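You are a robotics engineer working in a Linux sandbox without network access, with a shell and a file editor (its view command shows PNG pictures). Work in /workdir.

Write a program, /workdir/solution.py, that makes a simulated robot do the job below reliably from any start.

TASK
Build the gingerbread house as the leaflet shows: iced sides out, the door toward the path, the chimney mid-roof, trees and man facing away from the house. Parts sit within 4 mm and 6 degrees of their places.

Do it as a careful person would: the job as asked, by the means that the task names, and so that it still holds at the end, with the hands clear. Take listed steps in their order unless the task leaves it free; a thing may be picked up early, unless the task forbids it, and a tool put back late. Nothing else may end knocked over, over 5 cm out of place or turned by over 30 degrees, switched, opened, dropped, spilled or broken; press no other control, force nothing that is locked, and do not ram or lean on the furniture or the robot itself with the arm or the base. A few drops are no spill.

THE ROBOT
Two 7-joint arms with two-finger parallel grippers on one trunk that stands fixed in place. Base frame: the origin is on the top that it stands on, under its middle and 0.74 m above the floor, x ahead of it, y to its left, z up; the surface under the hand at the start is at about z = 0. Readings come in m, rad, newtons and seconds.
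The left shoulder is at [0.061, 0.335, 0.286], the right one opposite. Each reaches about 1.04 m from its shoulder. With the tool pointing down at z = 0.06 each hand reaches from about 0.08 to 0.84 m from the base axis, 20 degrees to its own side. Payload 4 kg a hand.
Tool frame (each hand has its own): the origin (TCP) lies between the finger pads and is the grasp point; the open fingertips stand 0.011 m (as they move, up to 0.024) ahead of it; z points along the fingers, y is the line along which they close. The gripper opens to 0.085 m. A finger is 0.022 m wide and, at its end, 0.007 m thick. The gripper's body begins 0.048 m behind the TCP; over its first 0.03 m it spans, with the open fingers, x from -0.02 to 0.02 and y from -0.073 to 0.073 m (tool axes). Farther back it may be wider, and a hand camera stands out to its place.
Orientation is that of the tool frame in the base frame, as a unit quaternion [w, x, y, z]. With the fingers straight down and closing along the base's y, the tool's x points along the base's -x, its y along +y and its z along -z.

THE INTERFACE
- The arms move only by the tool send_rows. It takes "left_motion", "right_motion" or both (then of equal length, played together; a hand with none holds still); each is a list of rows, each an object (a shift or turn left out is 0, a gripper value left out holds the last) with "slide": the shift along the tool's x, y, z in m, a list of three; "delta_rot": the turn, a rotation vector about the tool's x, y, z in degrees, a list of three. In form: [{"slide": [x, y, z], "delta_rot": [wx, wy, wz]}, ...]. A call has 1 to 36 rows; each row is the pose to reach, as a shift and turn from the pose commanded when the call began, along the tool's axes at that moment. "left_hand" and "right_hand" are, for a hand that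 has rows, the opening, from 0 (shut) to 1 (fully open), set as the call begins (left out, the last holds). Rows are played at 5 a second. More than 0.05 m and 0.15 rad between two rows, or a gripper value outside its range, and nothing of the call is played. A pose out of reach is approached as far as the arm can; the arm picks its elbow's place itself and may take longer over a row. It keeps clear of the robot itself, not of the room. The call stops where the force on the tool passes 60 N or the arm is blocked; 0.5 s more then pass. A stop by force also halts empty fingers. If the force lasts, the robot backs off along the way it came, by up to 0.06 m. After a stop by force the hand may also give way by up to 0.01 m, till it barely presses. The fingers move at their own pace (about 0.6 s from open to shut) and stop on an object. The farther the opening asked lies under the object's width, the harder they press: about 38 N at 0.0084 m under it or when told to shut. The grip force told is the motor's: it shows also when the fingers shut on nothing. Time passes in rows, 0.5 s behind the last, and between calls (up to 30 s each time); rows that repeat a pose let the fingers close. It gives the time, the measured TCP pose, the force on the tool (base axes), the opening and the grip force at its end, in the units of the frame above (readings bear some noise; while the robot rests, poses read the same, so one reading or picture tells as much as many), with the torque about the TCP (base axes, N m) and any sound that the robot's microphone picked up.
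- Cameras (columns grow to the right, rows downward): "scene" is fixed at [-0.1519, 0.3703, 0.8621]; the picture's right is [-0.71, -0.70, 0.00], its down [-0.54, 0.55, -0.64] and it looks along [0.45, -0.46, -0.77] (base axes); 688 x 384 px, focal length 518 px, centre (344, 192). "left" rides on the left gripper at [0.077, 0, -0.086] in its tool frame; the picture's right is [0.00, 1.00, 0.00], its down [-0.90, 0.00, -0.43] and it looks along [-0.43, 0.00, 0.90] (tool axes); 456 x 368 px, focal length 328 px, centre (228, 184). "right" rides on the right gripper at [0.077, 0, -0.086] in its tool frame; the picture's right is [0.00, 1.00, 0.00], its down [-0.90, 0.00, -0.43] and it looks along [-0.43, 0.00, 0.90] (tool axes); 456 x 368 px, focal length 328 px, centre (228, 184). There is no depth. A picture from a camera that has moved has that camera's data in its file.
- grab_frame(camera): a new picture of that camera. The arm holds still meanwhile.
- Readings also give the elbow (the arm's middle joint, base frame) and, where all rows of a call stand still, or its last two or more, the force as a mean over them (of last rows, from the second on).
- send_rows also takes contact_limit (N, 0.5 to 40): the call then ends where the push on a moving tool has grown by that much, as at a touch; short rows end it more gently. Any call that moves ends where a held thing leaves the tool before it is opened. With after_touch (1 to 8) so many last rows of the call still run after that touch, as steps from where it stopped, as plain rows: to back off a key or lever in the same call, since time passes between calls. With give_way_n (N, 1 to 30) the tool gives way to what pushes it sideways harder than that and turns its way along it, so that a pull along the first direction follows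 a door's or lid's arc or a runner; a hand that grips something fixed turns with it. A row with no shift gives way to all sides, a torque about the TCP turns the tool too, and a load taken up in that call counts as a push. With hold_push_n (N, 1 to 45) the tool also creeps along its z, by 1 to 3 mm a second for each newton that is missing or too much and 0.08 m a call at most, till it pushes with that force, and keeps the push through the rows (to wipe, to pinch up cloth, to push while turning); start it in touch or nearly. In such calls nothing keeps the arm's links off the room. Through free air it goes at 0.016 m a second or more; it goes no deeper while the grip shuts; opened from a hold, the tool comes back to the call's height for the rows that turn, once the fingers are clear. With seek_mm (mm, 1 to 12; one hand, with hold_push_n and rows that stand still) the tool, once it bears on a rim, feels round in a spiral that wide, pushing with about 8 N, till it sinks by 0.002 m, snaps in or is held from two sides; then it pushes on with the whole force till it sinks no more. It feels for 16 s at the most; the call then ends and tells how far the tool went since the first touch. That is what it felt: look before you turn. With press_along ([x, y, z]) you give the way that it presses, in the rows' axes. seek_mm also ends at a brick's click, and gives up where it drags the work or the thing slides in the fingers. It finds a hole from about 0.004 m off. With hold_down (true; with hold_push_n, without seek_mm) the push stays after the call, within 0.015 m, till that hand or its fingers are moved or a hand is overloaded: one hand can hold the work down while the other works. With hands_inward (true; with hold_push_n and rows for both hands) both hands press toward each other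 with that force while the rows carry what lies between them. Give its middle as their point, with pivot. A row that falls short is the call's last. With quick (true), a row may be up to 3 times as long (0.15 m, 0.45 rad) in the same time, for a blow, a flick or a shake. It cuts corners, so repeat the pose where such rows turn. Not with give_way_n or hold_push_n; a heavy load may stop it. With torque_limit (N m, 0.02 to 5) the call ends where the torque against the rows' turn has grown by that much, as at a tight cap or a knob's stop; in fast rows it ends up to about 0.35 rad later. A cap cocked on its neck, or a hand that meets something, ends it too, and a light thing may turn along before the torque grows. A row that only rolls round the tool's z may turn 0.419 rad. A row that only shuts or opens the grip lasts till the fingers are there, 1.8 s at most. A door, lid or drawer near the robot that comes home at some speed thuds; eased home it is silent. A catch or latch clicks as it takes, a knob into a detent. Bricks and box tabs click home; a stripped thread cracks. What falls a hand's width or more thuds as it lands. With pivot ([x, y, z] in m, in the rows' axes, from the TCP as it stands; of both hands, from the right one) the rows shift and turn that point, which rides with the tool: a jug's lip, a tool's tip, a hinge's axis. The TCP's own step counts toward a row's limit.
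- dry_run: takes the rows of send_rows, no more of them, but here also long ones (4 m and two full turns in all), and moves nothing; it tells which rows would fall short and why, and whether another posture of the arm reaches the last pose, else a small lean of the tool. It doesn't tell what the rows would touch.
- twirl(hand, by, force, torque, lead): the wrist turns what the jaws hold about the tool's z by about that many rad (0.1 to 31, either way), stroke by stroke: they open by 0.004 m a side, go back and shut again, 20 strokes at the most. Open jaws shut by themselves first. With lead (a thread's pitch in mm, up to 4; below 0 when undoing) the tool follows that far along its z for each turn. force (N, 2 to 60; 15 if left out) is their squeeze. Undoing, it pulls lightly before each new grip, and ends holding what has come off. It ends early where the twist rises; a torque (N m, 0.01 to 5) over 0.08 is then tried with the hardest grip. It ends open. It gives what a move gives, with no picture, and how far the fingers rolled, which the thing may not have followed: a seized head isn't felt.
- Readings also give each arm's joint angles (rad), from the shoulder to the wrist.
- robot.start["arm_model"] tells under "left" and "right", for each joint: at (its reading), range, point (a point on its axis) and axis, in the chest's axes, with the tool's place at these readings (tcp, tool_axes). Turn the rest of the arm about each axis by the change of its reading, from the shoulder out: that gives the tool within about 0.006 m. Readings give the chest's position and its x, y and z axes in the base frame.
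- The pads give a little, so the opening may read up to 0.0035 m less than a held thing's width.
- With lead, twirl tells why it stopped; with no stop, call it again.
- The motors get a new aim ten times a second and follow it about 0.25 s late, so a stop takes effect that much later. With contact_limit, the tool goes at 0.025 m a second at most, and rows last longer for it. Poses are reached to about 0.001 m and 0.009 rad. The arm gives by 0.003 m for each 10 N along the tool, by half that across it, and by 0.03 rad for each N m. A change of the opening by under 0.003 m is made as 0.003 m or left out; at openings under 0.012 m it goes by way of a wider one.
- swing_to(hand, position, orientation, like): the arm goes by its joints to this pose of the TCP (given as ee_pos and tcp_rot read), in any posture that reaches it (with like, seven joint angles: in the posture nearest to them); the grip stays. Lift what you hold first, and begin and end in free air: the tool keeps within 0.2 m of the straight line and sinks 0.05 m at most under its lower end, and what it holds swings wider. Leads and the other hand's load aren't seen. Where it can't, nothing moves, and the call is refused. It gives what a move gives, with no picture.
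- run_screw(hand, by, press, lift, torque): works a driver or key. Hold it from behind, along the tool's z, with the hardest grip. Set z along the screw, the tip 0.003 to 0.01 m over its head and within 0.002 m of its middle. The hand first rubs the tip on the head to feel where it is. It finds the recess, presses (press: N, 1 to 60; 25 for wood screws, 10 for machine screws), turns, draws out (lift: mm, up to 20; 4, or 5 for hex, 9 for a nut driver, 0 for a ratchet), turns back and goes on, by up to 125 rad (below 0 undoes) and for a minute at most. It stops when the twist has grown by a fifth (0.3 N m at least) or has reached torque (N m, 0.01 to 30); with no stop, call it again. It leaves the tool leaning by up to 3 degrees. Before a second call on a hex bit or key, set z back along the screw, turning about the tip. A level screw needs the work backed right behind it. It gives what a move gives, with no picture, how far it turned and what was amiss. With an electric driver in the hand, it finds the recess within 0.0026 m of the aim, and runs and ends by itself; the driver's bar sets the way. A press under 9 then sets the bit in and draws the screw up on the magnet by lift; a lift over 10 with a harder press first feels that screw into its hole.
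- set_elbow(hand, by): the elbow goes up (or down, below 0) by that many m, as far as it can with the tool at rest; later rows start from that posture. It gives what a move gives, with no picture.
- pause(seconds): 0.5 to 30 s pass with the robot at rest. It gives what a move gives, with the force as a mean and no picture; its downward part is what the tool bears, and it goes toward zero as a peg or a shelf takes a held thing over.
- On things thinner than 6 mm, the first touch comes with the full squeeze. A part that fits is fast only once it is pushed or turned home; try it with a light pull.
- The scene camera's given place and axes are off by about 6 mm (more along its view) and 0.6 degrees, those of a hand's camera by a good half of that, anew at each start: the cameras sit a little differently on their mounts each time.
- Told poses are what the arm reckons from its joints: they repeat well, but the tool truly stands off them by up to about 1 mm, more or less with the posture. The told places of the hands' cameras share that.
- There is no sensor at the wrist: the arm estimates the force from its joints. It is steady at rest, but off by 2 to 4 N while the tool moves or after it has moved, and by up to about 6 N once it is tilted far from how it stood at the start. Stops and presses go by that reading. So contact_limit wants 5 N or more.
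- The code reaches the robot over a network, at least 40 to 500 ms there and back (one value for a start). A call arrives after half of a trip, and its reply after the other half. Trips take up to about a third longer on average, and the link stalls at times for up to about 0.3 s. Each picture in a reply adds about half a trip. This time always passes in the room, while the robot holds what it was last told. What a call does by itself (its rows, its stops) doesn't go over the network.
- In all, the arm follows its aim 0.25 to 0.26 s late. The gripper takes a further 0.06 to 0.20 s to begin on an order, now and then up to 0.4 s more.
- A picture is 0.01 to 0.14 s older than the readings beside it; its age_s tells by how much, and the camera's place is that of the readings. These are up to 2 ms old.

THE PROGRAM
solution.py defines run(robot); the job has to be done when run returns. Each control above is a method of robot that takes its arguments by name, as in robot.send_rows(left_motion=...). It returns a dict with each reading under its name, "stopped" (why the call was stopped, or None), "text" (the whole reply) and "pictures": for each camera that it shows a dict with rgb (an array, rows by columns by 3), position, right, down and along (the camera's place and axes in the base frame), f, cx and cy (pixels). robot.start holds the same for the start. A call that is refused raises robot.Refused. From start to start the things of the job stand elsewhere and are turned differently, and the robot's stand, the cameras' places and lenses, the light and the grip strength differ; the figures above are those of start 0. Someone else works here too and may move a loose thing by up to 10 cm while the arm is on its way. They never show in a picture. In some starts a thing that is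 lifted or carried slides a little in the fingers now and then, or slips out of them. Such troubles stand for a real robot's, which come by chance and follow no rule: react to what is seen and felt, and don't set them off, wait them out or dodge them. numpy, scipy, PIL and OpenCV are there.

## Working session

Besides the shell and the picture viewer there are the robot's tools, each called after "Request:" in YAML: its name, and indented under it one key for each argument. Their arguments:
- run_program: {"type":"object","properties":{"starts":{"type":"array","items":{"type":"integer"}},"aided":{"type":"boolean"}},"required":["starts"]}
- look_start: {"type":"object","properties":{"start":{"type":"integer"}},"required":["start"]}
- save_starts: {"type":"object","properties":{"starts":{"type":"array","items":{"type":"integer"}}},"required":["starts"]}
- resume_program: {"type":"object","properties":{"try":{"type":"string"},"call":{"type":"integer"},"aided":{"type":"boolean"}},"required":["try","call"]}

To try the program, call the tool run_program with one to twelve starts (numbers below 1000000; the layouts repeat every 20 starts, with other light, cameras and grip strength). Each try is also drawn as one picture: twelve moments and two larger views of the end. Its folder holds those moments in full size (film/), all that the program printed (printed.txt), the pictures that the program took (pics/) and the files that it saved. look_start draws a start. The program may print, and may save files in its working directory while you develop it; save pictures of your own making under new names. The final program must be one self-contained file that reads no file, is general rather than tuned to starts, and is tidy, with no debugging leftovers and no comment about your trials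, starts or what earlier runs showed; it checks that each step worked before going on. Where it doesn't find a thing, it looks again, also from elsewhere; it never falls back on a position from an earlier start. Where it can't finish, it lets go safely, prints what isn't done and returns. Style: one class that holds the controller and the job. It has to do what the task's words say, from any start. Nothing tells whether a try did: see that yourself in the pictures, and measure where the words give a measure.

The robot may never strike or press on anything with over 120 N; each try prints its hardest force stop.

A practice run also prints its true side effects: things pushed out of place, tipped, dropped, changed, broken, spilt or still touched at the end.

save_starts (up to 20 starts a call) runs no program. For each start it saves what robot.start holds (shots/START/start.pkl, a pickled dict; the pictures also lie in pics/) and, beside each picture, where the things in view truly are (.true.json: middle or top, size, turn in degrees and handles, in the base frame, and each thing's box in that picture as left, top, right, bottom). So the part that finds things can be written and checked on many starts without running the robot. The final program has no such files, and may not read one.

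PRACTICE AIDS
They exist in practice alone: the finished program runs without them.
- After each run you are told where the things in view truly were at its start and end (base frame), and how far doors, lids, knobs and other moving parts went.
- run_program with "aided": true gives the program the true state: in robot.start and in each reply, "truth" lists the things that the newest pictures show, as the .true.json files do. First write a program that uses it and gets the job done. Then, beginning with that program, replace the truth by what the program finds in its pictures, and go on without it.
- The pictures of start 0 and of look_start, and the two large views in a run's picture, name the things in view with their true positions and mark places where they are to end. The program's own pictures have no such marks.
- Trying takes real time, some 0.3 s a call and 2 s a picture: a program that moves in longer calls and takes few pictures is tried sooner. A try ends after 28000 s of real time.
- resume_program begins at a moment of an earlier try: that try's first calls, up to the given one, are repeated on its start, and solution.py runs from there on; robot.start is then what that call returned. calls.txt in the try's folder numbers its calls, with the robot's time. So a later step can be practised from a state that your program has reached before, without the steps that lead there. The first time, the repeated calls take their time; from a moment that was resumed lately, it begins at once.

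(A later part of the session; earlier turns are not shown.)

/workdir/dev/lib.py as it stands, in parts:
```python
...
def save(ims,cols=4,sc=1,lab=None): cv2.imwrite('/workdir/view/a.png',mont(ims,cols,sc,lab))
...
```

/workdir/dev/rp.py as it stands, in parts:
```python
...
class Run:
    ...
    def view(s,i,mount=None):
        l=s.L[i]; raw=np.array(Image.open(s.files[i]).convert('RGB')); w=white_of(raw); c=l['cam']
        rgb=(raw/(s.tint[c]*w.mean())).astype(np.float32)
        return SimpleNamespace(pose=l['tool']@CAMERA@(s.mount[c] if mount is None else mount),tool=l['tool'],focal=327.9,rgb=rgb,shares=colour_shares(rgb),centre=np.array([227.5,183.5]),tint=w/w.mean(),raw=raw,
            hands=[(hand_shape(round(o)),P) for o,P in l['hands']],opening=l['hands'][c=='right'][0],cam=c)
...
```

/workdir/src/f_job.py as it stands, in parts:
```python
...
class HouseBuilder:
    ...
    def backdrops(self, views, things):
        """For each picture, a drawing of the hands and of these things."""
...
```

Request:
run_program:
  starts: [40,41,43,44,47,55,58,62]
  aided: true

```text
start 40: the program ran to its end; ended at 753 s after 355 calls; force stops 0; side effects: none; picture: runs/018_start40/film.png
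truly, at the start (base frame, m): cake board middle [0.309, 0.02, 0.022], turned -91.0 degrees; gingerbread wall middle [0.224, 0.212, 0.044], turned -91.0 degrees; gingerbread wall middle [0.284, 0.21, 0.044], turned -91.0 degrees; gingerbread door gable middle [0.349, 0.214, 0.062], turned -91.0 degrees; gingerbread window gable middle [0.419, 0.212, 0.062], turned -91.0 degrees; gingerbread roof middle [0.309, -0.17, 0.023], turned -91.0 degrees; gingerbread roof middle [0.409, -0.173, 0.023], turned -91.0 degrees; gingerbread chimney middle [0.343, -0.302, 0.033], turned -28.0 degrees; gingerbread tree middle [0.231, -0.124, 0.045], turned -91.0 degrees; gingerbread man middle [0.23, -0.191, 0.042], turned -91.0 degrees; gingerbread tree middle [0.228, -0.258, 0.045], turned -91.0 degrees; leaflet middle [0.598, -0.169, 0.133], turned -88.0 degrees; yellow t-shirt middle [0.624, 0.186, 0.035], its own corners (two of the hem, then the upper outer ends) [[0.648, 0.126, 0.001], [0.601, 0.177, 0.001], [0.635, 0.292, 0.001], [0.663, 0.21, 0.001]], the middle of its top edge [0.645, 0.202, 0.077], 17% lying open; parts board middle [0.314, 0.02, 0.011], turned -91.0 degrees
truly, at the end (base frame, m): cake board middle [0.31, 0.02, 0.022], turned -91.0 degrees; gingerbread wall middle [0.339, -0.019, 0.054], turned -1.0 degrees; gingerbread wall middle [0.341, 0.057, 0.054], turned 179.0 degrees; gingerbread door gable middle [0.3, 0.02, 0.072], turned -91.0 degrees; gingerbread window gable middle [0.38, 0.018, 0.072], turned 89.0 degrees; gingerbread roof middle [0.342, 0.055, 0.107], turned 179.0 degrees; gingerbread roof middle [0.34, -0.016, 0.107], turned -1.0 degrees; gingerbread chimney middle [0.341, 0.019, 0.138], turned 89.0 degrees; gingerbread tree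 middle [0.26, 0.092, 0.055], turned -91.0 degrees; gingerbread man middle [0.226, -0.009, 0.052], turned -91.0 degrees; gingerbread tree middle [0.256, -0.05, 0.055], turned -91.0 degrees
Looking again: the wall does not go into its place.
The gingerbread house is built.

start 41: the program ran to its end; ended at 639 s after 334 calls; force stops 0; side effects: none; picture: runs/018_start41/film.png
truly, at the start (base frame, m): cake board middle [0.299, 0.028, 0.022], turned -93.0 degrees; gingerbread wall middle [0.22, 0.223, 0.044], turned -93.0 degrees; gingerbread wall middle [0.28, 0.219, 0.044], turned -93.0 degrees; gingerbread door gable middle [0.345, 0.221, 0.062], turned -93.0 degrees; gingerbread window gable middle [0.415, 0.216, 0.062], turned -93.0 degrees; gingerbread roof middle [0.282, -0.151, 0.023], turned 107.0 degrees; gingerbread roof middle [0.392, -0.168, 0.023], turned -93.0 degrees; gingerbread chimney middle [0.398, -0.293, 0.033], turned 57.0 degrees; gingerbread tree middle [0.216, -0.112, 0.045], turned -93.0 degrees; gingerbread man middle [0.212, -0.179, 0.042], turned -93.0 degrees; gingerbread tree middle [0.208, -0.247, 0.045], turned -93.0 degrees; leaflet middle [0.602, -0.139, 0.133], turned -92.0 degrees; yellow t-shirt middle [0.624, 0.186, 0.035], its own corners (two of the hem, then the upper outer ends) [[0.648, 0.126, 0.001], [0.601, 0.177, 0.001], [0.635, 0.292, 0.001], [0.663, 0.211, 0.001]], the middle of its top edge [0.645, 0.202, 0.077], 17% lying open; parts board middle [0.304, 0.028, 0.011], turned -93.0 degrees
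truly, at the end (base frame, m): cake board middle [0.299, 0.028, 0.022], turned -93.0 degrees; gingerbread wall middle [0.331, 0.064, 0.054], turned 177.0 degrees; gingerbread wall middle [0.327, -0.012, 0.054], turned -3.0 degrees; gingerbread door gable middle [0.289, 0.029, 0.072], turned -93.0 degrees; gingerbread window gable middle [0.369, 0.024, 0.072], turned 87.0 degrees; gingerbread roof middle [0.332, 0.062, 0.107], turned 177.0 degrees; gingerbread roof middle [0.327, -0.009, 0.107], turned -3.0 degrees; gingerbread chimney middle [0.329, 0.026, 0.138], turned 87.0 degrees; gingerbread tree middle [0.251, 0.102, 0.055], turned -93.0 degrees; gingerbread man middle [0.216, 0.002, 0.052], turned -93.0 degrees; gingerbread tree middle [0.243, -0.04, 0.055], turned -93.0 degrees
Looking again: the man sits badly in the hand.
The gingerbread house is built.

start 43: the program ran to its end; ended at 736 s after 387 calls; force stops 0; side effects: none; picture: runs/018_start43/film.png
truly, at the start (base frame, m): cake board middle [0.326, 0.035, 0.022], turned -91.0 degrees; gingerbread wall middle [0.241, 0.227, 0.044], turned -91.0 degrees; gingerbread wall middle [0.301, 0.225, 0.044], turned -91.0 degrees; gingerbread door gable middle [0.366, 0.229, 0.062], turned -91.0 degrees; gingerbread window gable middle [0.436, 0.227, 0.062], turned -91.0 degrees; gingerbread roof middle [0.325, -0.155, 0.023], turned -91.0 degrees; gingerbread roof middle [0.425, -0.158, 0.023], turned -91.0 degrees; gingerbread chimney middle [0.308, -0.272, 0.033], turned -1.0 degrees; gingerbread tree middle [0.248, -0.108, 0.045], turned -91.0 degrees; gingerbread man middle [0.246, -0.175, 0.042], turned -91.0 degrees; gingerbread tree middle [0.244, -0.243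, 0.045], turned -91.0 degrees; yellow t-shirt middle [0.624, 0.186, 0.035], its own corners (two of the hem, then the upper outer ends) [[0.648, 0.126, 0.001], [0.601, 0.177, 0.001], [0.635, 0.292, 0.001], [0.663, 0.21, 0.001]], the middle of its top edge [0.645, 0.202, 0.077], 17% lying open; leaflet middle [0.6, -0.175, 0.133], turned -90.0 degrees; parts board middle [0.331, 0.035, 0.011], turned -91.0 degrees
truly, at the end (base frame, m): cake board middle [0.326, 0.035, 0.022], turned -91.0 degrees; gingerbread wall middle [0.358, 0.072, 0.054], turned 178.0 degrees; gingerbread wall middle [0.356, -0.004, 0.054], turned -2.0 degrees; gingerbread door gable middle [0.317, 0.036, 0.072], turned -91.0 degrees; gingerbread window gable middle [0.396, 0.033, 0.072], turned 88.0 degrees; gingerbread roof middle [0.359, 0.07, 0.107], turned 178.0 degrees; gingerbread roof middle [0.355, -0.001, 0.107], turned -2.0 degrees; gingerbread chimney middle [0.356, 0.034, 0.138], turned -92.0 degrees; gingerbread tree middle [0.276, 0.107, 0.055], turned -91.0 degrees; gingerbread man middle [0.244, 0.007, 0.052], turned -91.0 degrees; gingerbread tree middle [0.273, -0.035, 0.055], turned -91.0 degrees
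Looking again: the wall is not in its place.
Looking again: the left hand got no hold on the chimney.
The gingerbread house is built.

start 44: the program ran to its end; ended at 579 s after 282 calls; force stops 0; side effects: none; picture: runs/018_start44/film.png
truly, at the start (base frame, m): cake board middle [0.322, 0.021, 0.022], turned -89.0 degrees; gingerbread wall middle [0.23, 0.21, 0.044], turned -89.0 degrees; gingerbread wall middle [0.29, 0.211, 0.044], turned -89.0 degrees; gingerbread door gable middle [0.355, 0.217, 0.062], turned -89.0 degrees; gingerbread window gable middle [0.425, 0.218, 0.062], turned -89.0 degrees; gingerbread roof middle [0.329, -0.169, 0.023], turned -89.0 degrees; gingerbread roof middle [0.429, -0.167, 0.023], turned -89.0 degrees; gingerbread chimney middle [0.282, -0.337, 0.015], turned 90.0 degrees; gingerbread tree middle [0.25, -0.125, 0.045], turned -89.0 degrees; gingerbread man middle [0.251, -0.192, 0.042], turned -89.0 degrees; gingerbread tree middle [0.252, -0.26, 0.045], turned -89.0 degrees; leaflet middle [0.6, -0.175, 0.133], turned -90.0 degrees; yellow t-shirt middle [0.624, 0.186, 0.035], its own corners (two of the hem, then the upper outer ends) [[0.648, 0.126, 0.001], [0.601, 0.177, 0.001], [0.635, 0.292, 0.001], [0.663, 0.21, 0.001]], the middle of its top edge [0.645, 0.202, 0.077], 17% lying open; parts board middle [0.327, 0.021, 0.011], turned -89.0 degrees
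truly, at the end (base frame, m): cake board middle [0.323, 0.021, 0.022], turned -89.0 degrees; gingerbread wall middle [0.353, 0.06, 0.054], turned -179.0 degrees; gingerbread wall middle [0.354, -0.016, 0.054], turned 1.0 degrees; gingerbread door gable middle [0.313, 0.021, 0.072], turned -89.0 degrees; gingerbread window gable middle [0.393, 0.022, 0.072], turned 91.0 degrees; gingerbread roof middle [0.353, 0.057, 0.107], turned -179.0 degrees; gingerbread roof middle [0.354, -0.014, 0.107], turned 1.0 degrees; gingerbread chimney middle [0.353, 0.022, 0.138], turned 91.0 degrees; gingerbread tree middle [0.27, 0.092, 0.055], turned -89.0 degrees; gingerbread man middle [0.241, -0.009, 0.052], turned -89.0 degrees; gingerbread tree middle [0.271, -0.051, 0.055], turned -90.0 degrees
The gingerbread house is built.

start 47: the program ran to its end; ended at 634 s after 276 calls; force stops 0; side effects: none; picture: runs/018_start47/film.png
truly, at the start (base frame, m): cake board middle [0.36, 0.042, 0.022], turned -6.0 degrees; gingerbread wall middle [0.228, 0.221, 0.044], turned -90.0 degrees; gingerbread wall middle [0.288, 0.221, 0.044], turned -90.0 degrees; gingerbread door gable middle [0.353, 0.227, 0.062], turned -90.0 degrees; gingerbread window gable middle [0.423, 0.227, 0.062], turned -90.0 degrees; gingerbread roof middle [0.325, -0.158, 0.023], turned -90.0 degrees; gingerbread roof middle [0.434, -0.184, 0.023], turned -92.0 degrees; gingerbread chimney middle [0.452, -0.29, 0.033], turned -177.0 degrees; gingerbread tree middle [0.245, -0.114, 0.045], turned -90.0 degrees; gingerbread man middle [0.246, -0.181, 0.042], turned -90.0 degrees; gingerbread tree middle [0.246, -0.249, 0.045], turned -90.0 degrees; leaflet middle [0.6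, -0.175, 0.133], turned -90.0 degrees; yellow t-shirt middle [0.624, 0.186, 0.035], its own corners (two of the hem, then the upper outer ends) [[0.648, 0.126, 0.001], [0.601, 0.177, 0.001], [0.635, 0.292, 0.001], [0.663, 0.211, 0.001]], the middle of its top edge [0.645, 0.202, 0.077], 17% lying open; parts board middle [0.324, 0.032, 0.011], turned -90.0 degrees
truly, at the end (base frame, m): cake board middle [0.36, 0.042, 0.022], turned -6.0 degrees; gingerbread wall middle [0.402, 0.068, 0.054], turned 84.0 degrees; gingerbread door gable middle [0.36, 0.032, 0.072], turned -6.0 degrees; gingerbread window gable middle [0.369, 0.112, 0.072], turned 174.0 degrees; gingerbread roof middle [0.329, 0.076, 0.107], turned -96.0 degrees; gingerbread roof middle [0.4, 0.068, 0.106], turned 84.0 degrees; gingerbread chimney middle [0.365, 0.072, 0.138], turned -6.0 degrees; gingerbread tree middle [0.284, -0.002, 0.055], turned -7.0 degrees; gingerbread man middle [0.381, -0.043, 0.052], turned -6.0 degrees; gingerbread tree middle [0.426, -0.018, 0.055], turned -7.0 degrees
The gingerbread house is built.

start 55: the program ran to its end; ended at 1135 s after 461 calls; force stops 0; side effects: none; picture: runs/018_start55/film.png
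truly, at the start (base frame, m): cake board middle [0.32, 0.044, 0.022], turned -91.0 degrees; gingerbread wall middle [0.232, 0.235, 0.044], turned -91.0 degrees; gingerbread wall middle [0.292, 0.235, 0.044], turned -91.0 degrees; gingerbread door gable middle [0.357, 0.239, 0.062], turned -91.0 degrees; gingerbread window gable middle [0.427, 0.238, 0.062], turned -91.0 degrees; gingerbread roof middle [0.322, -0.146, 0.023], turned -91.0 degrees; gingerbread roof middle [0.422, -0.147, 0.023], turned -91.0 degrees; gingerbread chimney middle [0.455, -0.32, 0.015], turned -64.0 degrees; gingerbread tree middle [0.244, -0.1, 0.045], turned -91.0 degrees; gingerbread man middle [0.243, -0.167, 0.042], turned -91.0 degrees; gingerbread tree middle [0.243, -0.235, 0.045], turned -91.0 degrees; leaflet middle [0.602, -0.17, 0.133], turned -88.0 degrees; yellow t-shirt middle [0.624, 0.186, 0.035], its own corners (two of the hem, then the upper outer ends) [[0.648, 0.126, 0.001], [0.601, 0.177, 0.001], [0.635, 0.292, 0.001], [0.663, 0.21, 0.001]], the middle of its top edge [0.645, 0.202, 0.077], 17% lying open; parts board middle [0.325, 0.044, 0.011], turned -91.0 degrees
truly, at the end (base frame, m): cake board middle [0.32, 0.044, 0.022], turned -91.0 degrees; gingerbread wall middle [0.351, 0.083, 0.054], turned 179.0 degrees; gingerbread wall middle [0.351, 0.007, 0.054], turned -1.0 degrees; gingerbread door gable middle [0.311, 0.045, 0.072], turned -90.0 degrees; gingerbread window gable middle [0.391, 0.044, 0.072], turned 90.0 degrees; gingerbread roof middle [0.351, 0.08, 0.107], turned 180.0 degrees; gingerbread roof middle [0.351, 0.009, 0.107], turned 0.0 degrees; gingerbread chimney middle [0.334, 0.045, 0.138], turned -90.0 degrees; gingerbread tree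 middle [0.269, 0.116, 0.055], turned -89.0 degrees; gingerbread man middle [0.239, 0.015, 0.052], turned -91.0 degrees; gingerbread tree middle [0.268, -0.026, 0.055], turned -91.0 degrees
Looking again: the roof slipped out of the left hand.
Looking again: the chimney is not in its place.
Not in place: chimney.

start 58: the program ran to its end; ended at 633 s after 331 calls; force stops 0; side effects: none; picture: runs/018_start58/film.png
truly, at the start (base frame, m): cake board middle [0.283, 0.037, 0.022], turned -94.0 degrees; gingerbread wall middle [0.236, 0.214, 0.044], turned -89.0 degrees; gingerbread wall middle [0.296, 0.215, 0.044], turned -89.0 degrees; gingerbread door gable middle [0.361, 0.221, 0.062], turned -89.0 degrees; gingerbread window gable middle [0.431, 0.223, 0.062], turned -89.0 degrees; gingerbread roof middle [0.336, -0.164, 0.023], turned -89.0 degrees; gingerbread roof middle [0.436, -0.162, 0.023], turned -89.0 degrees; gingerbread chimney middle [0.307, -0.259, 0.033], turned -51.0 degrees; gingerbread tree middle [0.257, -0.12, 0.045], turned -89.0 degrees; gingerbread man middle [0.258, -0.187, 0.042], turned -89.0 degrees; gingerbread tree middle [0.259, -0.255, 0.045], turned -89.0 degrees; leaflet middle [0.6, -0.175, 0.133], turned -90.0 degrees; yellow t-shirt middle [0.624, 0.186, 0.035], its own corners (two of the hem, then the upper outer ends) [[0.648, 0.126, 0.001], [0.601, 0.177, 0.001], [0.635, 0.292, 0.001], [0.663, 0.21, 0.001]], the middle of its top edge [0.645, 0.202, 0.077], 17% lying open; parts board middle [0.334, 0.026, 0.011], turned -89.0 degrees
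truly, at the end (base frame, m): cake board middle [0.283, 0.037, 0.022], turned -94.0 degrees; gingerbread wall middle [0.316, 0.073, 0.054], turned 176.0 degrees; gingerbread wall middle [0.311, -0.002, 0.054], turned -4.0 degrees; gingerbread door gable middle [0.274, 0.039, 0.072], turned -94.0 degrees; gingerbread window gable middle [0.354, 0.033, 0.072], turned 86.0 degrees; gingerbread roof middle [0.317, 0.071, 0.107], turned 176.0 degrees; gingerbread roof middle [0.311, 0.0, 0.107], turned -4.0 degrees; gingerbread chimney middle [0.314, 0.036, 0.138], turned 86.0 degrees; gingerbread tree middle [0.236, 0.113, 0.055], turned -93.0 degrees; gingerbread man middle [0.199, 0.012, 0.052], turned -94.0 degrees; gingerbread tree middle [0.227, -0.032, 0.055], turned -94.0 degrees
Looking again: the cake board or the house is not as it was.
The gingerbread house is built.

start 62: the program ran to its end; ended at 791 s after 329 calls; force stops 0; side effects: none; picture: runs/018_start62/film.png
truly, at the start (base frame, m): cake board middle [0.335, 0.015, 0.022], turned 178.0 degrees; gingerbread wall middle [0.233, 0.214, 0.044], turned -91.0 degrees; gingerbread wall middle [0.293, 0.213, 0.044], turned -91.0 degrees; gingerbread door gable middle [0.358, 0.218, 0.062], turned -91.0 degrees; gingerbread window gable middle [0.428, 0.217, 0.062], turned -91.0 degrees; gingerbread roof middle [0.323, -0.167, 0.023], turned -91.0 degrees; gingerbread roof middle [0.423, -0.168, 0.023], turned -91.0 degrees; gingerbread chimney middle [0.286, -0.302, 0.033], turned 169.0 degrees; gingerbread tree middle [0.245, -0.121, 0.045], turned -91.0 degrees; gingerbread man middle [0.244, -0.188, 0.042], turned -91.0 degrees; gingerbread tree middle [0.243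, -0.256, 0.045], turned -91.0 degrees; leaflet middle [0.6, -0.175, 0.133], turned -90.0 degrees; yellow t-shirt middle [0.624, 0.186, 0.035], its own corners (two of the hem, then the upper outer ends) [[0.648, 0.126, 0.001], [0.601, 0.177, 0.001], [0.635, 0.292, 0.001], [0.663, 0.21, 0.001]], the middle of its top edge [0.645, 0.202, 0.077], 17% lying open; parts board middle [0.326, 0.023, 0.011], turned -91.0 degrees
truly, at the end (base frame, m): cake board middle [0.335, 0.015, 0.022], turned 178.0 degrees; gingerbread wall middle [0.372, -0.016, 0.054], turned 87.0 degrees; gingerbread door gable middle [0.336, 0.025, 0.072], turned 178.0 degrees; gingerbread window gable middle [0.332, -0.055, 0.072], turned -2.0 degrees; gingerbread roof middle [0.298, -0.014, 0.107], turned -93.0 degrees; gingerbread roof middle [0.369, -0.017, 0.107], turned 87.0 degrees; gingerbread chimney middle [0.334, -0.016, 0.138], turned 177.0 degrees; gingerbread tree middle [0.41, 0.064, 0.055], turned 178.0 degrees; gingerbread man middle [0.309, 0.098, 0.052], turned 177.0 degrees; gingerbread tree middle [0.266, 0.07, 0.055], turned 177.0 degrees
Looking again: the man slipped out of the left hand.
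The gingerbread house is built.
```

```bash
cd /workdir; ls runs/018_start40; tail -3 runs/018_start40/calls.txt | cut -c1-300; ./lg 018_start40 '>>> Look' 42 | grep -v ' part '
```

```text
calls.txt
film
film.png
log.txt
looks.pkl
pics
printed.txt
solution.py
353 745.5 s grab_frame
354 751.5 s send_rows
355 752.6 s send_rows
[64.7 c31] PLAN wall [224.6 211.2 12.2 -0.6 -0.4 -91.4] right grasp [0. 0. 46.9 0. 180. 0.] w 5.8 cost 0.00/0.60 
[103.2 c36] refit L13 wall [-0.7 -0.3 -0.6 0. 0.6 0.1] sup 0.91 share 0.57 len 107 ERR [0.4 -0.1 -1.2] yaw -91.3/-91.0 tilt 0
[103.2 c36] refit L13 wall [-0.2 0.1 -0. -0. 0. 0.] sup 0.93 share 0.57 len 106 ERR [0.5 0.1 -0.8] yaw -91.3/-91.0 tilt 0
[103.2 c36] close wall [224.5 212.1 12. -0. 0. -91.3] ERR [0.5 0.1 -0.8] yaw -91.3/-91.0 tilt 0
[109.4 c38] fingers right ask 4.5 w 5.6 F 7.4
[112.7 c42] held L15 wall [-0.3 0. -0.5 -0.1 -0.3 -0.] [0. -0.5 0.] sup 0.94 w 5.6 ERR [0.9 0.8 0.] yaw -91.4/-91.0 tilt 0
[118.4 c44] held L16 wall [-0.7 0. 0.5 -0.1 -0.3 0.] [-0.5 0.5 0.] sup 0.99 w 5.6 ERR [1.5 0.7 -1.1] yaw -1.4/-1.0 tilt 0
[118.4 c44] cake [0.1 0.5 0. 0. 0. -0.] sup 0.97 len 399 ERR [1.4 0.1 0.] yaw -91.2/-91.0 tilt 0
[120.9 c46] held L17 wall [-0.8 0. 1. -0. -0.3 0.] [-0.5 1. 0.] sup 0.98 w 5.6 ERR [1.4 0.5 -1.5] yaw -0.9/-1.0 tilt 0
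[120.9 c46] cake [-0.1 -0.3 0. 0. 0. -0.] sup 0.95 len 304 ERR [1.1 0.2 0.] yaw -91.2/-91.0 tilt 0
[124.5 c48] held L18 wall [-0.9 0.1 1. 0.3 -0.3 -0.1] [-0.5 1. 0.] sup 0.94 w 5.6 ERR [1.4 1. -2.3] yaw -1.2/-1.0 tilt 0
[124.5 c48] miss set_in 0.49 [0.1 0.4 -1.5 -0.2 0.2 0.1]
[140.9 c55] cake [0.1 -0.1 0. 0. 0. 0.] sup 0.87 len 913 ERR [1.1 0.2 0.] yaw -91.2/-91.0 tilt 0
[140.9 c55] refit L20 wall [-0.7 0.2 1.4 0.5 -0.3 -0.] sup 0.90 share 0.60 len 316 ERR [0.6 1. -0.9] yaw -1.2/-1.0 tilt 0
[140.9 c55] miss check 0.26 [-0.7 0.5 -0.1 0.3 -0.1 0.]
[140.9 c55] PLAN wall [284.4 210.2 11.8 -0.2 0.1 -91.4] right grasp [0. 0. 53.9 0. 180. 0.] w 5.8 cost 0.20/0.40 
[153.2 c61] refit L21 wall [-0.3 0.1 -0.2 0.3 0. 0.1] sup 0.91 share 0.59 len 94 ERR [0.5 0.5 -1.1] yaw -91.3/-91.0 tilt 0
[153.2 c61] refit L21 wall [-0.2 -0. -0. 0. 0. -0.] sup 0.92 share 0.58 len 92 ERR [0.5 0.7 -0.8] yaw -91.3/-91.0 tilt 0
[153.2 c61] close wall [284.5 210.7 12. 0. -0. -91.3] ERR [0.5 0.7 -0.8] yaw -91.3/-91.0 tilt 0
[159.5 c63] fingers right ask 4.5 w 5.6 F 7.1
[163.1 c67] held L23 wall [0.1 0.1 -0.2 0.1 0.3 -0.1] [0. 0. 0.] sup 0.98 w 5.6 ERR [0.5 -0.2 -0.6] yaw -91.4/-91.0 tilt 0
[168.5 c69] held L24 wall [-0.4 0. 0.8 0.1 0.2 -0.] [-0.5 1. 0.] sup 0.98 w 5.6 ERR [-0.1 0.9 -1.4] yaw 178.9/179.0 tilt 0
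[168.5 c69] cake [-0.1 -0.2 0. 0. 0. -0.1] sup 0.94 len 339 ERR [0.9 0.3 0.] yaw -91.3/-91.0 tilt 0
[171.1 c71] held L25 wall [-0.9 0.1 0.8 0.2 0.2 0.] [-1. 1. 0.] sup 0.90 w 5.6 ERR [-0.5 0.5 -1.1] yaw 178.9/179.0 tilt 0
[171.1 c71] cake [0.1 0.2 0. 0. 0. -0.] sup 0.93 len 250 ERR [1.1 0.2 0.] yaw -91.3/-91.0 tilt 0
[173.8 c72] STOP touch row 6 [[-0.2, -1.4, 0.7]]
[173.8 c73] held L26 wall [-0.5 -0.1 -0.7 -0.2 0.2 -0.] [-0.5 -0.5 0.] sup 0.87 w 5.6 ERR [0.3 0.2 0.1] yaw 178.4/178.0 tilt 1
[173.8 c73] miss set_in 2.10 [-0.3 -0.6 6.9 0.3 -0. -0.3]
[177.8 c76] held L27 wall [-1. -0.1 -0.7 -0.3 0.2 -0.] [-1. -0.5 0.] sup 0.95 w 5.6 ERR [-0.8 0.7 -0.5] yaw 178.9/179.0 tilt 1
[177.8 c76] cake [-0.1 0. 0. 0. 0. -0.] sup 0.93 len 334 ERR [1.1 0.4 0.] yaw -91.3/-91.0 tilt 0
[180.4 c78] held L28 wall [-1. -0.1 -0.7 -0.1 0.2 0.] [-1. -0.5 0.] sup 0.87 w 5.6 ERR [-0.6 0.3 -0.4] yaw 178.6/179.0 tilt 1
[180.4 c78] cake [0.3 -0.1 0. 0. 0. 0.] sup 0.90 len 243 ERR [1. 0.1 0.] yaw -91.3/-91.0 tilt 0
[183.4 c79] STOP touch row 7 [[-1.3, -0.4, 0.1]]
[183.4 c80] held L29 wall [-1.7 -0.1 -1.2 -0.3 3.2 0.] [-1. -1. 3.] sup 0.90 w 5.6 ERR [0.4 0.2 0.1] yaw 178.5/178.0 tilt 4
[183.4 c80] miss set_in 1.52 [0.4 -0.8 4.9 0.1 2.9 -0.2]
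[187.3 c83] held L30 wall [-1.7 -0.1 -1.7 -0.4 3.2 -0.] [-1. -1.5 3.] sup 0.95 w 5.6 ERR [-0.4 0.1 -0.3] yaw 179.0/179.0 tilt 1
[187.3 c83] cake [0. -0.3 0. 0. 0. 0.] sup 0.92 len 352 ERR [-0.4 0.1 0.] yaw -91.3/-91.0 tilt 0
[189.8 c85] held L31 wall [-1.6 -0.1 -1.7 -0.1 3.2 0.1] [-1. -1.5 3.] sup 0.83 w 5.6 ERR [0.3 0.4 0.7] yaw 178.5/179.0 tilt 1
[189.8 c85] cake [-0.2 0.5 0. 0. 0. -0.] sup 0.94 len 233 ERR [0.1 0.3 0.] yaw -91.3/-91.0 tilt 0
[192.7 c86] STOP touch row 7 [[-3.7, 0.4, 2.3]]
[192.7 c87] held L32 wall [-2.3 -0.1 -2.7 -0.2 6.2 0.1] [-1. -2.5 6.] sup 0.93 w 5.6 ERR [0. 0.3 1.2] yaw 178.5/179.0 tilt 3
[192.7 c87] miss set_in 1.56 [1. -0.7 5. 0.2 2.8 -0.1]
[195.1 c88] >>> Looking again: the wall does not go into its place.
```

```bash
cd /workdir && ./lg 018_start55 '.' | sed -n '/PLAN chimney/,$p' | head -70
```

```text
[501.1 c223] PLAN chimney [447.3 -299.5 14.8 49.8 78.9 -50.] right grasp [-16.1 0. 21.2 0. 90. 0.] w 23.8 cost 2.25/11.60 two
[521.0 c230] refit L73 chimney [0.9 0.4 0.7 0.1 0.6 0.3] sup 0.86 share 0.73 len 66 ERR [2.1 1. -1.1] yaw 23.6/-64.0 tilt 90
[521.0 c230] refit L73 chimney [0.1 0. -0.4 0.1 0. 0.] sup 0.86 share 0.73 len 69 ERR [1.9 1.4 0.2] yaw 42.0/-64.0 tilt 90
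[521.0 c230] close chimney [447.8 -299.6 15.2 50.2 79.5 -50.2] ERR [1.9 1.4 0.2] yaw 42.0/-64.0 tilt 90
[527.4 c232] fingers right ask 21.0 w 23.1 F 4.5
[530.8 c235] held L74 chimney [0.3 0.2 1.1 -0.1 0.2 -0.] sup 0.96 0.96 w 23.1 ERR [0.8 0.6 0.2] yaw 17.2/-42.0 tilt 90
[530.8 c235] HAND OVER right
[543.4 c239] held L75 chimney [0.6 0.2 0.9 -0. 0.5 0.1] sup 0.97 0.95 w 23.1 ERR [0.1 1.8 0.9] yaw 113.4/-67.0 tilt 51
[555.4 c245] refit L76 chimney [-0.3 -1.1 0.2 0.4 -0.3 0.] sup 0.86 share 0.34 len 40 ERR [1.4 1.6 0.8] yaw 113.3/-67.0 tilt 51
[555.4 c245] refit L76 chimney [-0. 0. -0. -0.2 0. 0.] sup 0.01 share -0.99 len 71 ERR [1.3 1.6 -87.7] yaw -171.9/-67.0 tilt 51
[555.4 c245] close chimney [365. -165.4 102.4 -16.6 55. 93.1] ERR [1.4 1.6 0.8] yaw 113.3/-67.0 tilt 51
[561.5 c247] fingers left ask 26.6 w 29.7 F 7.4
[572.7 c252] held L77 chimney [0.5 -0.1 1.4 0.3 -0.7 -0.4] sup 0.92 0.98 w 28.8 ERR [1.4 0.7 0.4] yaw 114.2/-66.0 tilt 51
[576.7 c254] held L78 chimney [6.5 -0.1 0.6 -0.4 -31.4 -0.5] sup 0.75 0.92 w 28.8 ERR [6.8 1.1 3.4] yaw 89.8/-90.0 tilt 0
[576.7 c254] cake [-0.3 -0. 0. 0. 0. 0.1] sup 0.93 len 1016 ERR [1.6 1.7 0.] yaw -90.4/-91.0 tilt 0
[579.7 c256] held L79 chimney [6.6 -0.1 0.4 -0.4 -31.4 -0.5] sup 0.96 0.98 w 28.8 ERR [7.8 1.2 1.2] yaw 89.5/-90.0 tilt 31
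[579.7 c256] cake [0.2 -0. 0. 0. 0. -0.1] sup 0.93 len 722 ERR [1.6 1.5 0.] yaw -90.5/-91.0 tilt 0
[582.3 c258] held L80 chimney [6.6 -0.1 0.5 -0.5 -31.5 -0.5] sup 0.97 0.99 w 28.8 ERR [7.6 1.4 1.3] yaw 89.5/-90.0 tilt 31
[582.3 c258] cake [-0.1 0.1 0. 0. 0. 0.] sup 0.94 len 835 ERR [1.7 1.5 0.] yaw -90.4/-91.0 tilt 0
[585.8 c259] STOP touch row 10 [[-0.6, 0.8, 3.6]]
[585.8 c260] held L81 chimney [6.9 -0.1 0.2 -0.4 -31.6 -0.4] sup 0.97 1.02 w 28.8 ERR [8. 1.2 0.7] yaw 89.5/-91.0 tilt 31
[585.8 c260] miss set_in 1.25 [0.2 0.3 4.1 0.2 -0. 179.9]
[598.8 c266] cake [-0. 0. 0. 0. 0. -0.] sup 0.92 len 1872 ERR [1.7 1.6 0.] yaw -90.4/-91.0 tilt 0
[598.8 c266] refit L83 chimney [0.1 0.5 -0.2 -1.2 -0. 0.2] sup 0.17 share 0.28 len 133 ERR [17. 0.3 4.5] yaw 89.7/-90.0 tilt 0
[598.8 c266] >>> Looking again: the chimney is not in its place.
[598.8 c266] SURVEY
[617.6 c274] calibrate left True sup 0.92 [-2.7 0. -2.6 -0. 0.1 -0.1] ERR [1.4 1.8 0.] yaw -90.4/-91.0 tilt 0
[649.3 c289] calibrate right True sup 0.93 [5.3 0.4 -0.8 -0. 0.1 0.2] ERR [1.2 2.1 0.] yaw -90.7/-91.0 tilt 0
[659.1 c295] refit L95 roof [-0.5 1.4 -0.1 1.1 0.1 0.2] sup 0.93 share 0.62 len 2638 ERR [1.5 0.4 -1.7] yaw 179.5/180.0 tilt 40
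[659.1 c295] refit L95 roof [0.2 -0.3 -0.4 0.1 -0.3 -0.] sup 0.93 share 0.57 len 1942 ERR [0.6 1.9 -1.6] yaw -0.5/0.0 tilt 40
[659.1 c295] refit L95 chimney [0.3 1.4 -4.4 0.6 0.3 0.6] sup 0.13 share 0.21 len 517 ERR [15.9 0.7 0.1] yaw 90.2/-90.0 tilt 0
[659.1 c295] refit L95 tree [0.1 -0.5 0.1 -0.6 0.1 -0.5] sup 0.81 share 0.67 len 256 ERR [0.8 1.3 -0.8] yaw -90.8/-91.0 tilt 0
[659.1 c295] refit L95 man [0.4 0.5 -0.1 0.7 -0.5 -0.6] sup 0.84 share 0.56 len 126 ERR [1.2 2.1 0.] yaw -92.0/-91.0 tilt 0
[659.1 c295] refit L95 tree [-0.1 -0.3 -0.3 -0.3 0.1 0.6] sup 0.84 share 0.67 len 98 ERR [0.3 1.8 -1.4] yaw -91.2/-91.0 tilt 0
[659.1 c295] part wall [350. 8.3 21.7 0.2 -0.1 -0.6] ERR [-1.1 1.2 -1.1] yaw -0.6/-1.0 tilt 0
[659.1 c295] part wall [352.3 84.2 21.3 0. -0.3 179.1] ERR [1.3 1.1 -1.5] yaw 179.1/179.0 tilt 0
[659.1 c295] part door gable [312.7 47.1 20.7 0.3 0.1 -90.6] ERR [1.5 1.9 -1.5] yaw -90.6/-90.0 tilt 0
[659.1 c295] part window gable [391.4 45.8 20.9 0. -0.2 89.6] ERR [0.3 1.6 -1.3] yaw 89.6/90.0 tilt 0
[659.1 c295] part roof [352.7 103.5 76.9 -0.3 -75.8 162.7] ERR [1.5 0.4 -1.7] yaw 179.5/180.0 tilt 40
[659.1 c295] part roof [351.5 -12.2 77. -49.8 -0. -0.6] ERR [0.6 1.9 -1.6] yaw -0.5/0.0 tilt 40
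[659.1 c295] part chimney None 
[659.1 c295] part tree [244.5 -98.6 11.5 -0.4 0.7 -90.8] ERR [0.8 1.3 -0.8] yaw -90.8/-91.0 tilt 0
[659.1 c295] part man [244.2 -164.6 12. 0.5 0.6 -92.] ERR [1.2 2.1 0.] yaw -92.0/-91.0 tilt 0
[659.1 c295] part tree [243. -232.9 11. -0.1 0.8 -91.2] ERR [0.3 1.8 -1.4] yaw -91.2/-91.0 tilt 0
[659.1 c295] done [1, 1, 1, 1, 1, 1, 0, 0, 0, 0]
[703.2 c307] refit L100 roof [-0. -0.1 0.1 0.1 0. 0.1] sup 0.86 share 0.53 len 3202 ERR [1.5 0.4 -1.6] yaw 179.5/180.0 tilt 40
[703.2 c307] refit L100 roof [-0.1 -0. 0.2 0.1 0. 0.1] sup 0.91 share 0.56 len 2945 ERR [0.5 2. -1.4] yaw -0.5/0.0 tilt 40
[703.2 c307] refit L100 tree [-0.3 -0. 0.1 0.1 0.4 0.1] sup 0.81 share 0.68 len 294 ERR [0.8 1.4 -0.7] yaw -90.7/-91.0 tilt 0
[703.2 c307] refit L100 man [0.1 -0.2 0.2 0. -0.3 0.8] sup 0.78 share 0.57 len 175 ERR [1. 2.1 0.3] yaw -91.3/-91.0 tilt 0
[703.2 c307] refit L100 tree [0.1 -0.2 0. -0.3 0.1 0.6] sup 0.81 share 0.66 len 170 ERR [0.2 1.6 -1.3] yaw -90.6/-91.0 tilt 0
[703.2 c307] part wall [350. 8.3 21.7 0.2 -0.1 -0.6] ERR [-1.1 1.2 -1.1] yaw -0.6/-1.0 tilt 0
[703.2 c307] part wall [352.3 84.2 21.3 0. -0.3 179.1] ERR [1.3 1.1 -1.5] yaw 179.1/179.0 tilt 0
[703.2 c307] part door gable [312.7 47.1 20.7 0.3 0.1 -90.6] ERR [1.5 1.9 -1.5] yaw -90.6/-90.0 tilt 0
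[703.2 c307] part window gable [391.4 45.8 20.9 0. -0.2 89.6] ERR [0.3 1.6 -1.3] yaw 89.6/90.0 tilt 0
[703.2 c307] part roof [352.7 103.6 77. -0.4 -75.8 162.9] ERR [1.5 0.4 -1.6] yaw 179.5/180.0 tilt 40
[703.2 c307] part roof [351.4 -12.1 77.2 -49.8 0.1 -0.5] ERR [0.5 2. -1.4] yaw -0.5/0.0 tilt 40
[703.2 c307] part chimney None 
[703.2 c307] part tree [244.4 -98.3 11.6 -0. 0.9 -90.7] ERR [0.8 1.4 -0.7] yaw -90.7/-91.0 tilt 0
[703.2 c307] part man [244. -164.7 12.3 0.3 0.4 -91.2] ERR [1. 2.1 0.3] yaw -91.3/-91.0 tilt 0
[703.2 c307] part tree [242.8 -233. 11. -0.2 1.1 -90.6] ERR [0.2 1.6 -1.3] yaw -90.6/-91.0 tilt 0
[703.2 c307] done [1, 1, 1, 1, 1, 1, 0, 0, 0, 0]
[761.1 c321] refit L105 roof [0.1 -0. 0.1 0. -0.1 -0.] sup 0.87 share 0.55 len 4091 ERR [1.4 0.4 -1.5] yaw 179.6/180.0 tilt 40
[761.1 c321] refit L105 roof [0. -0.1 0. -0. -0. -0.1] sup 0.89 share 0.53 len 3427 ERR [0.6 1.9 -1.3] yaw -0.5/0.0 tilt 40
[761.1 c321] refit L105 tree [-0. 0.1 -0. 0.1 -0. -0.] sup 0.81 share 0.68 len 346 ERR [0.9 1.4 -0.7] yaw -90.7/-91.0 tilt 0
[761.1 c321] refit L105 man [0.1 0.1 0.1 0.1 -0.2 0.2] sup 0.79 share 0.56 len 184 ERR [1.1 2. 0.3] yaw -91.1/-91.0 tilt 0
[761.1 c321] refit L105 tree [0. 0.1 0.1 0.1 -0.1 0.6] sup 0.81 share 0.66 len 170 ERR [0.3 1.6 -1.3] yaw -90.0/-91.0 tilt 0
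[761.1 c321] part wall [350. 8.3 21.7 0.2 -0.1 -0.6] ERR [-1.1 1.2 -1.1] yaw -0.6/-1.0 tilt 0
[761.1 c321] part wall [352.3 84.2 21.3 0. -0.3 179.1] ERR [1.3 1.1 -1.5] yaw 179.1/179.0 tilt 0
[761.1 c321] part door gable [312.7 47.1 20.7 0.3 0.1 -90.6] ERR [1.5 1.9 -1.5] yaw -90.6/-90.0 tilt 0
[761.1 c321] part window gable [391.4 45.8 20.9 0. -0.2 89.6] ERR [0.3 1.6 -1.3] yaw 89.6/90.0 tilt 0
```

```bash
cd /workdir && cat > dev/sh.py <<'P'
from dev.rp import *
# sh RUN i,j,k [cols] [scale] [o]   o = overlay of believed things
R=Run(sys.argv[1]); ims=[]
for i in map(int,sys.argv[2].split(',')):
    v=R.view(i); im=(255*(bgr(v)/255)**.8).astype(np.uint8)
    if 'o' in sys.argv:
        T=R.L[min(i+('n' in sys.argv),len(R.L)-1)]['things']; d=HouseBuilder.backdrops(None,[v],T)[0]; e=cv2.Canny((d.value*25).astype(np.uint8),10,10)>0; im[e]=im[e]//2+np.array((0,127,0),np.uint8)
    cv2.putText(im,'%d %s'%(i,v.cam),(3,15),0,.6,(0,0,255),2); ims.append(im)
save(ims,int(sys.argv[3]) if len(sys.argv)>3 else 4,float(sys.argv[4]) if len(sys.argv)>4 else 1)
P
python -m dev.sh 018_start55 76,77,78,79,81,82,83,85 4 0.85
```

```text
(no output)
```

View /workdir/view/a.png

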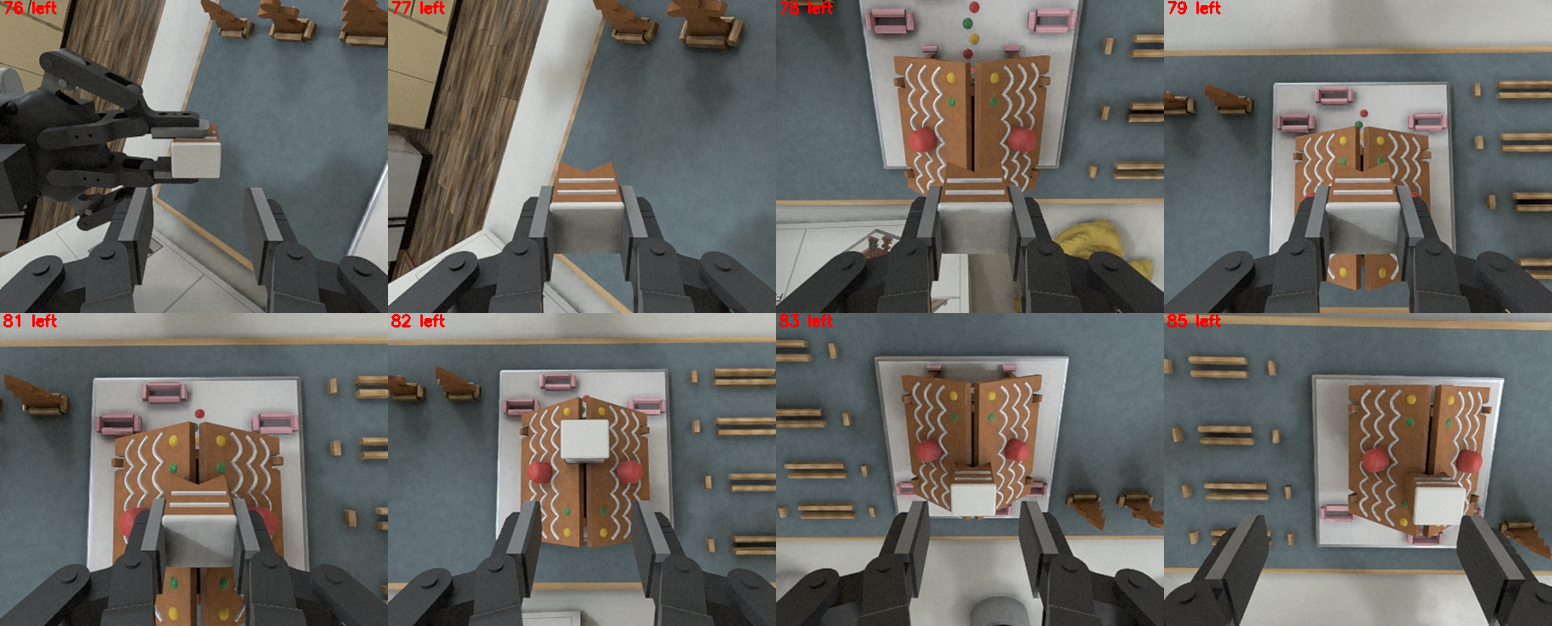

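```bash
cd /workdir && export W=150; echo 41; ./lg 018_start41 '>>> Look' 9; echo 43;  ./lg 018_start43 '>>> Look' 7; echo 58; ./lg 018_start58 '>>> Look' 3; echo 55; ./lg 018_start55 '>>> Looking again: the roof' 3;  ./lg 018_start55 'PLAN roof'; echo 62; ./lg 018_start62 '>>> Look' 3; ./lg 018_start62 'PLAN man|HAND'
```

```text
41
[486.5 c253] close man [211.3 -178. 12. -0. 0. -94.] ERR [-0.7 1. 0.] yaw -94.0/-93.0 tilt 0
[492.1 c255] fingers left ask 4.5 w 5.9 F 3.9
[494.9 c259] held L84 man [0.4 -0.1 0.3 0.3 -0. -0.1] [0. 0. 0.] sup 0.98 w 5.9 ERR [-0.3 1.1 -0.1] yaw -93.7/-94.0 tilt 0
[498.4 c261] held L85 man [0.5 -0.1 -0.2 0.3 -0. -0.1] [0. -0.5 0.] sup 0.92 w 5.9 ERR [0.3 1. 0.4] yaw -93.5/-94.0 tilt 0
[498.4 c261] cake [-0.1 -0.1 0. 0. 0. -0.] sup 0.93 len 308 ERR [-0.2 1.3 0.] yaw -93.2/-93.0 tilt 0
[500.5 c263] held L86 man [0.5 -0.2 -0.2 0.3 -0. -0.1] [0. -0.5 0.] sup 0.97 w 5.9 ERR [-0.3 1. 0.2] yaw -93.5/-94.0 tilt 0
[500.5 c263] cake [0.1 0.1 0. 0. 0. -0.2] sup 0.91 len 263 ERR [-0. 1.2 0.] yaw -93.4/-93.0 tilt 0
[503.8 c264] STOP touch row 11 [[0.8, -1.9, 0.1]]
[503.8 c265] held L87 man [0.5 -0.2 -0.2 0.3 -0. -0.1] [0. 19. 0.] sup 0.47 w 5.9 ERR [0.6 1.1 -1.7] yaw -93.0/-93.0 tilt 1
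[503.8 c265] >>> Looking again: the man sits badly in the hand.
43
[123.9 c55] cake [-0. 0.1 0. 0. 0. 0.] sup 0.92 len 328 ERR [-0.1 -0. 0.] yaw -91.6/-91.0 tilt 0
[127.0 c56] STOP touch row 9 [[-0.7, -0.1, 0.5]]
[127.0 c57] held L22 wall [2.3 0.3 -2.8 0.1 -4.5 0.2] [1. -3. -4.5] sup 0.85 w 5.6 ERR [3.3 0.1 -1.6] yaw -1.4/-1.0 tilt 5
[127.0 c57] miss set_in 1.30 [-0.6 0.9 4.2 -0.2 0. 0.2]
[142.2 c64] cake [-0.1 -0.3 0. 0. 0. 0.] sup 0.85 len 956 ERR [-0.4 0. 0.] yaw -91.6/-91.0 tilt 0
[142.2 c64] refit L24 wall [-6.6 -0. 0.7 0.7 4.9 0.1] sup 0.90 share 0.66 len 344 ERR [-0.7 0.8 -0.] yaw -1.3/-1.0 tilt 5
[142.2 c64] miss check 1.95 [-4.3 0.5 4.8 0.5 4.9 0.3]
[142.2 c64] >>> Looking again: the wall is not in its place.
--
[466.6 c238] cake [0.2 -0.2 0. 0. 0. 0.1] sup 0.84 len 712 ERR [0.4 1. 0.] yaw -91.2/-91.0 tilt 0
[466.6 c238] refit L82 roof [-0.4 0.5 -1.4 -1.2 -0.1 0.7] sup 0.99 share 0.77 len 858 ERR [-0.5 0. -1.7] yaw 178.6/178.0 tilt 40
[466.6 c238] miss check 0.44 [-1.4 0.3 -0.1 -0.9 0.1 -0.2]
[466.6 c238] PLAN chimney [307.4 -271.5 12.1 0.1 -1.5 179.] left grasp [0. 0. 43.2 0. 180. 0.] w 23.8 cost 0.00/0.20 
[474.6 c243] refit L83 chimney [-1.5 -1.1 0.7 0.5 -0.1 0.5] sup 0.97 share 0.53 len 59 ERR [1. 1.5 1.] yaw 179.4/-1.0 tilt 0
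[474.6 c243] refit L83 chimney [0.3 0.1 0.1 -0. 0. 0.2] sup 0.97 share 0.53 len 59 ERR [0.7 1.4 0.2] yaw 179.7/-1.0 tilt 0
[474.6 c243] close chimney [308.7 -270.6 12.1 -0. -0. 179.7] ERR [0.7 1.4 0.2] yaw 179.7/-1.0 tilt 0
[491.5 c252] >>> Looking again: the left hand got no hold on the chimney.
58
[412.0 c212] cake [3.1 -1.5 0. 0. 0. 0.3] sup 0.68 len 198 ERR [-0.2 -2. 0.] yaw -93.7/-94.0 tilt 0
[414.4 c214] held L70 tree [-0.4 -0.1 0.6 0.1 0.1 -0.1] [-0.5 0.5 0.] sup 0.70 w 6.1 ERR [-0. 0.9 -0.6] yaw -93.6/-94.0 tilt 0
[414.4 c214] cake [-0. 0. 0. 0. 0. 0.] sup 0.47 len 181 ERR [-0.2 -2. 0.] yaw -93.7/-94.0 tilt 0
[414.4 c214] >>> Looking again: the cake board or the house is not as it was.
55
[367.9 c164] fingers left ask 15.8 w 18.0 F 3.6
[370.8 c167] held L53 roof [-0.1 -0.3 -0.3 -0.1 0.3 0.1] sup 0.98 0.98 w 18.0 ERR [0.7 1.3 -1.4] yaw -90.5/-91.0 tilt 0
[373.3 c168] STOP stopped in row 4 (left hand): the held thing left the tool; the commanded pose is now the measured one [[-2.0, 1.8, 0.7]]
[373.3 c168] >>> Looking again: the roof slipped out of the left hand.
[292.7 c130] PLAN roof [387.3 -145.2 14.5 -68.9 69.2 -70.3] right grasp [0. -28.8 34. -90. -0. -0.] w 18.6 cost 0.00/1.32 
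[343.1 c154] PLAN roof [287.3 -143.9 14.6 -69.2 69.8 -69.9] left grasp [0. -28.8 34. 0. 127.3 127.3] w 18.6 cost 0.00/0.91 
[438.9 c198] PLAN roof [286. -143.1 14.6 -68.7 70.2 -70.2] left grasp [0. -28.8 34. -90. -0. -0.] w 18.6 cost 0.00/0.91 
62
[625.2 c259] close man [243.8 -187.6 12. -0. 0. -90.4] ERR [-0.2 0.4 0.] yaw -90.4/-91.0 tilt 0
[632.3 c261] fingers left ask 4.5 w 5.6 F 5.6
[636.6 c264] STOP stopped in row 2 (left hand): the held thing left the tool; the commanded pose is now the measured one [[-0.5, -0.4, -0.1]]
[636.6 c264] >>> Looking again: the man slipped out of the left hand.
[610.5 c253] PLAN man [242.9 -188.8 12.4 -0.5 0.1 -91.] left grasp [0. 0. 58.5 180. 0. 0.] w 5.8 cost 0.82/1.43 
[701.3 c293] PLAN man [243.8 -188.5 12.4 0.7 -1.2 -92.8] left grasp [0. 0. 58.5 0. 180. 0.] w 5.8 cost 0.82/1.57 
```

```bash
cd /workdir && ./lg 018_start43 'part chimney|close chimney'; ./lg 018_start58 '>>> Look' 9 | head -7;  python -m dev.sh 018_start58 69,70 2 1.6 o n
```

```text
[60.1 c31] part chimney [307.4 -271.4 12.1 0.1 -1.2 179.] ERR [-0.6 0.3 0.3] yaw 179.0/-1.0 tilt 0
[200.1 c93] part chimney [307.4 -271.5 12.1 0.1 -1.5 179.] ERR [-0.6 0.2 0.3] yaw 179.0/-1.0 tilt 0
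[474.6 c243] close chimney [308.7 -270.6 12.1 -0. -0. 179.7] ERR [0.7 1.4 0.2] yaw 179.7/-1.0 tilt 0
[546.9 c281] part chimney [350.3 -210.6 12.1 0.2 -0.4 -0.4] ERR [-0.8 0.4 0.3] yaw -0.4/0.0 tilt 0
[562.0 c286] close chimney [350.1 -210.5 12. 0. -0. -0.5] ERR [-0.9 0.5 0.2] yaw -0.5/0.0 tilt 0
[399.8 c204] refit L66 tree [-0.3 -0.2 0.3 0.1 0.2 -0.2] sup 0.65 share 0.52 len 48 ERR [-0.8 0.5 -0.6] yaw -89.7/-89.0 tilt 0
[399.8 c204] refit L66 tree [-0.2 -0.1 0. 0. 0. -0.3] sup 0.63 share 0.53 len 47 ERR [-0.8 0.7 -0.3] yaw -90.0/-89.0 tilt 0
[399.8 c204] close tree [256.2 -119.3 12. 0. -0. -90.] ERR [-0.8 0.7 -0.3] yaw -90.0/-89.0 tilt 0
[404.9 c206] fingers right ask 4.5 w 6.1 F 3.9
[407.9 c210] held L68 tree [0.1 0. 0.1 -0. 0.1 0.] [0. 0. 0.] sup 0.76 w 6.1 ERR [0.3 1.1 -0.2] yaw -89.8/-90.0 tilt 0
[412.0 c212] held L69 tree [0. -0.1 0.6 -0. 0.1 -0.] [0. 0.5 0.] sup 0.80 w 6.1 ERR [-0.1 0.9 -0.3] yaw -94.1/-94.0 tilt 1
[412.0 c212] cake [3.1 -1.5 0. 0. 0. 0.3] sup 0.68 len 198 ERR [-0.2 -2. 0.] yaw -93.7/-94.0 tilt 0
```

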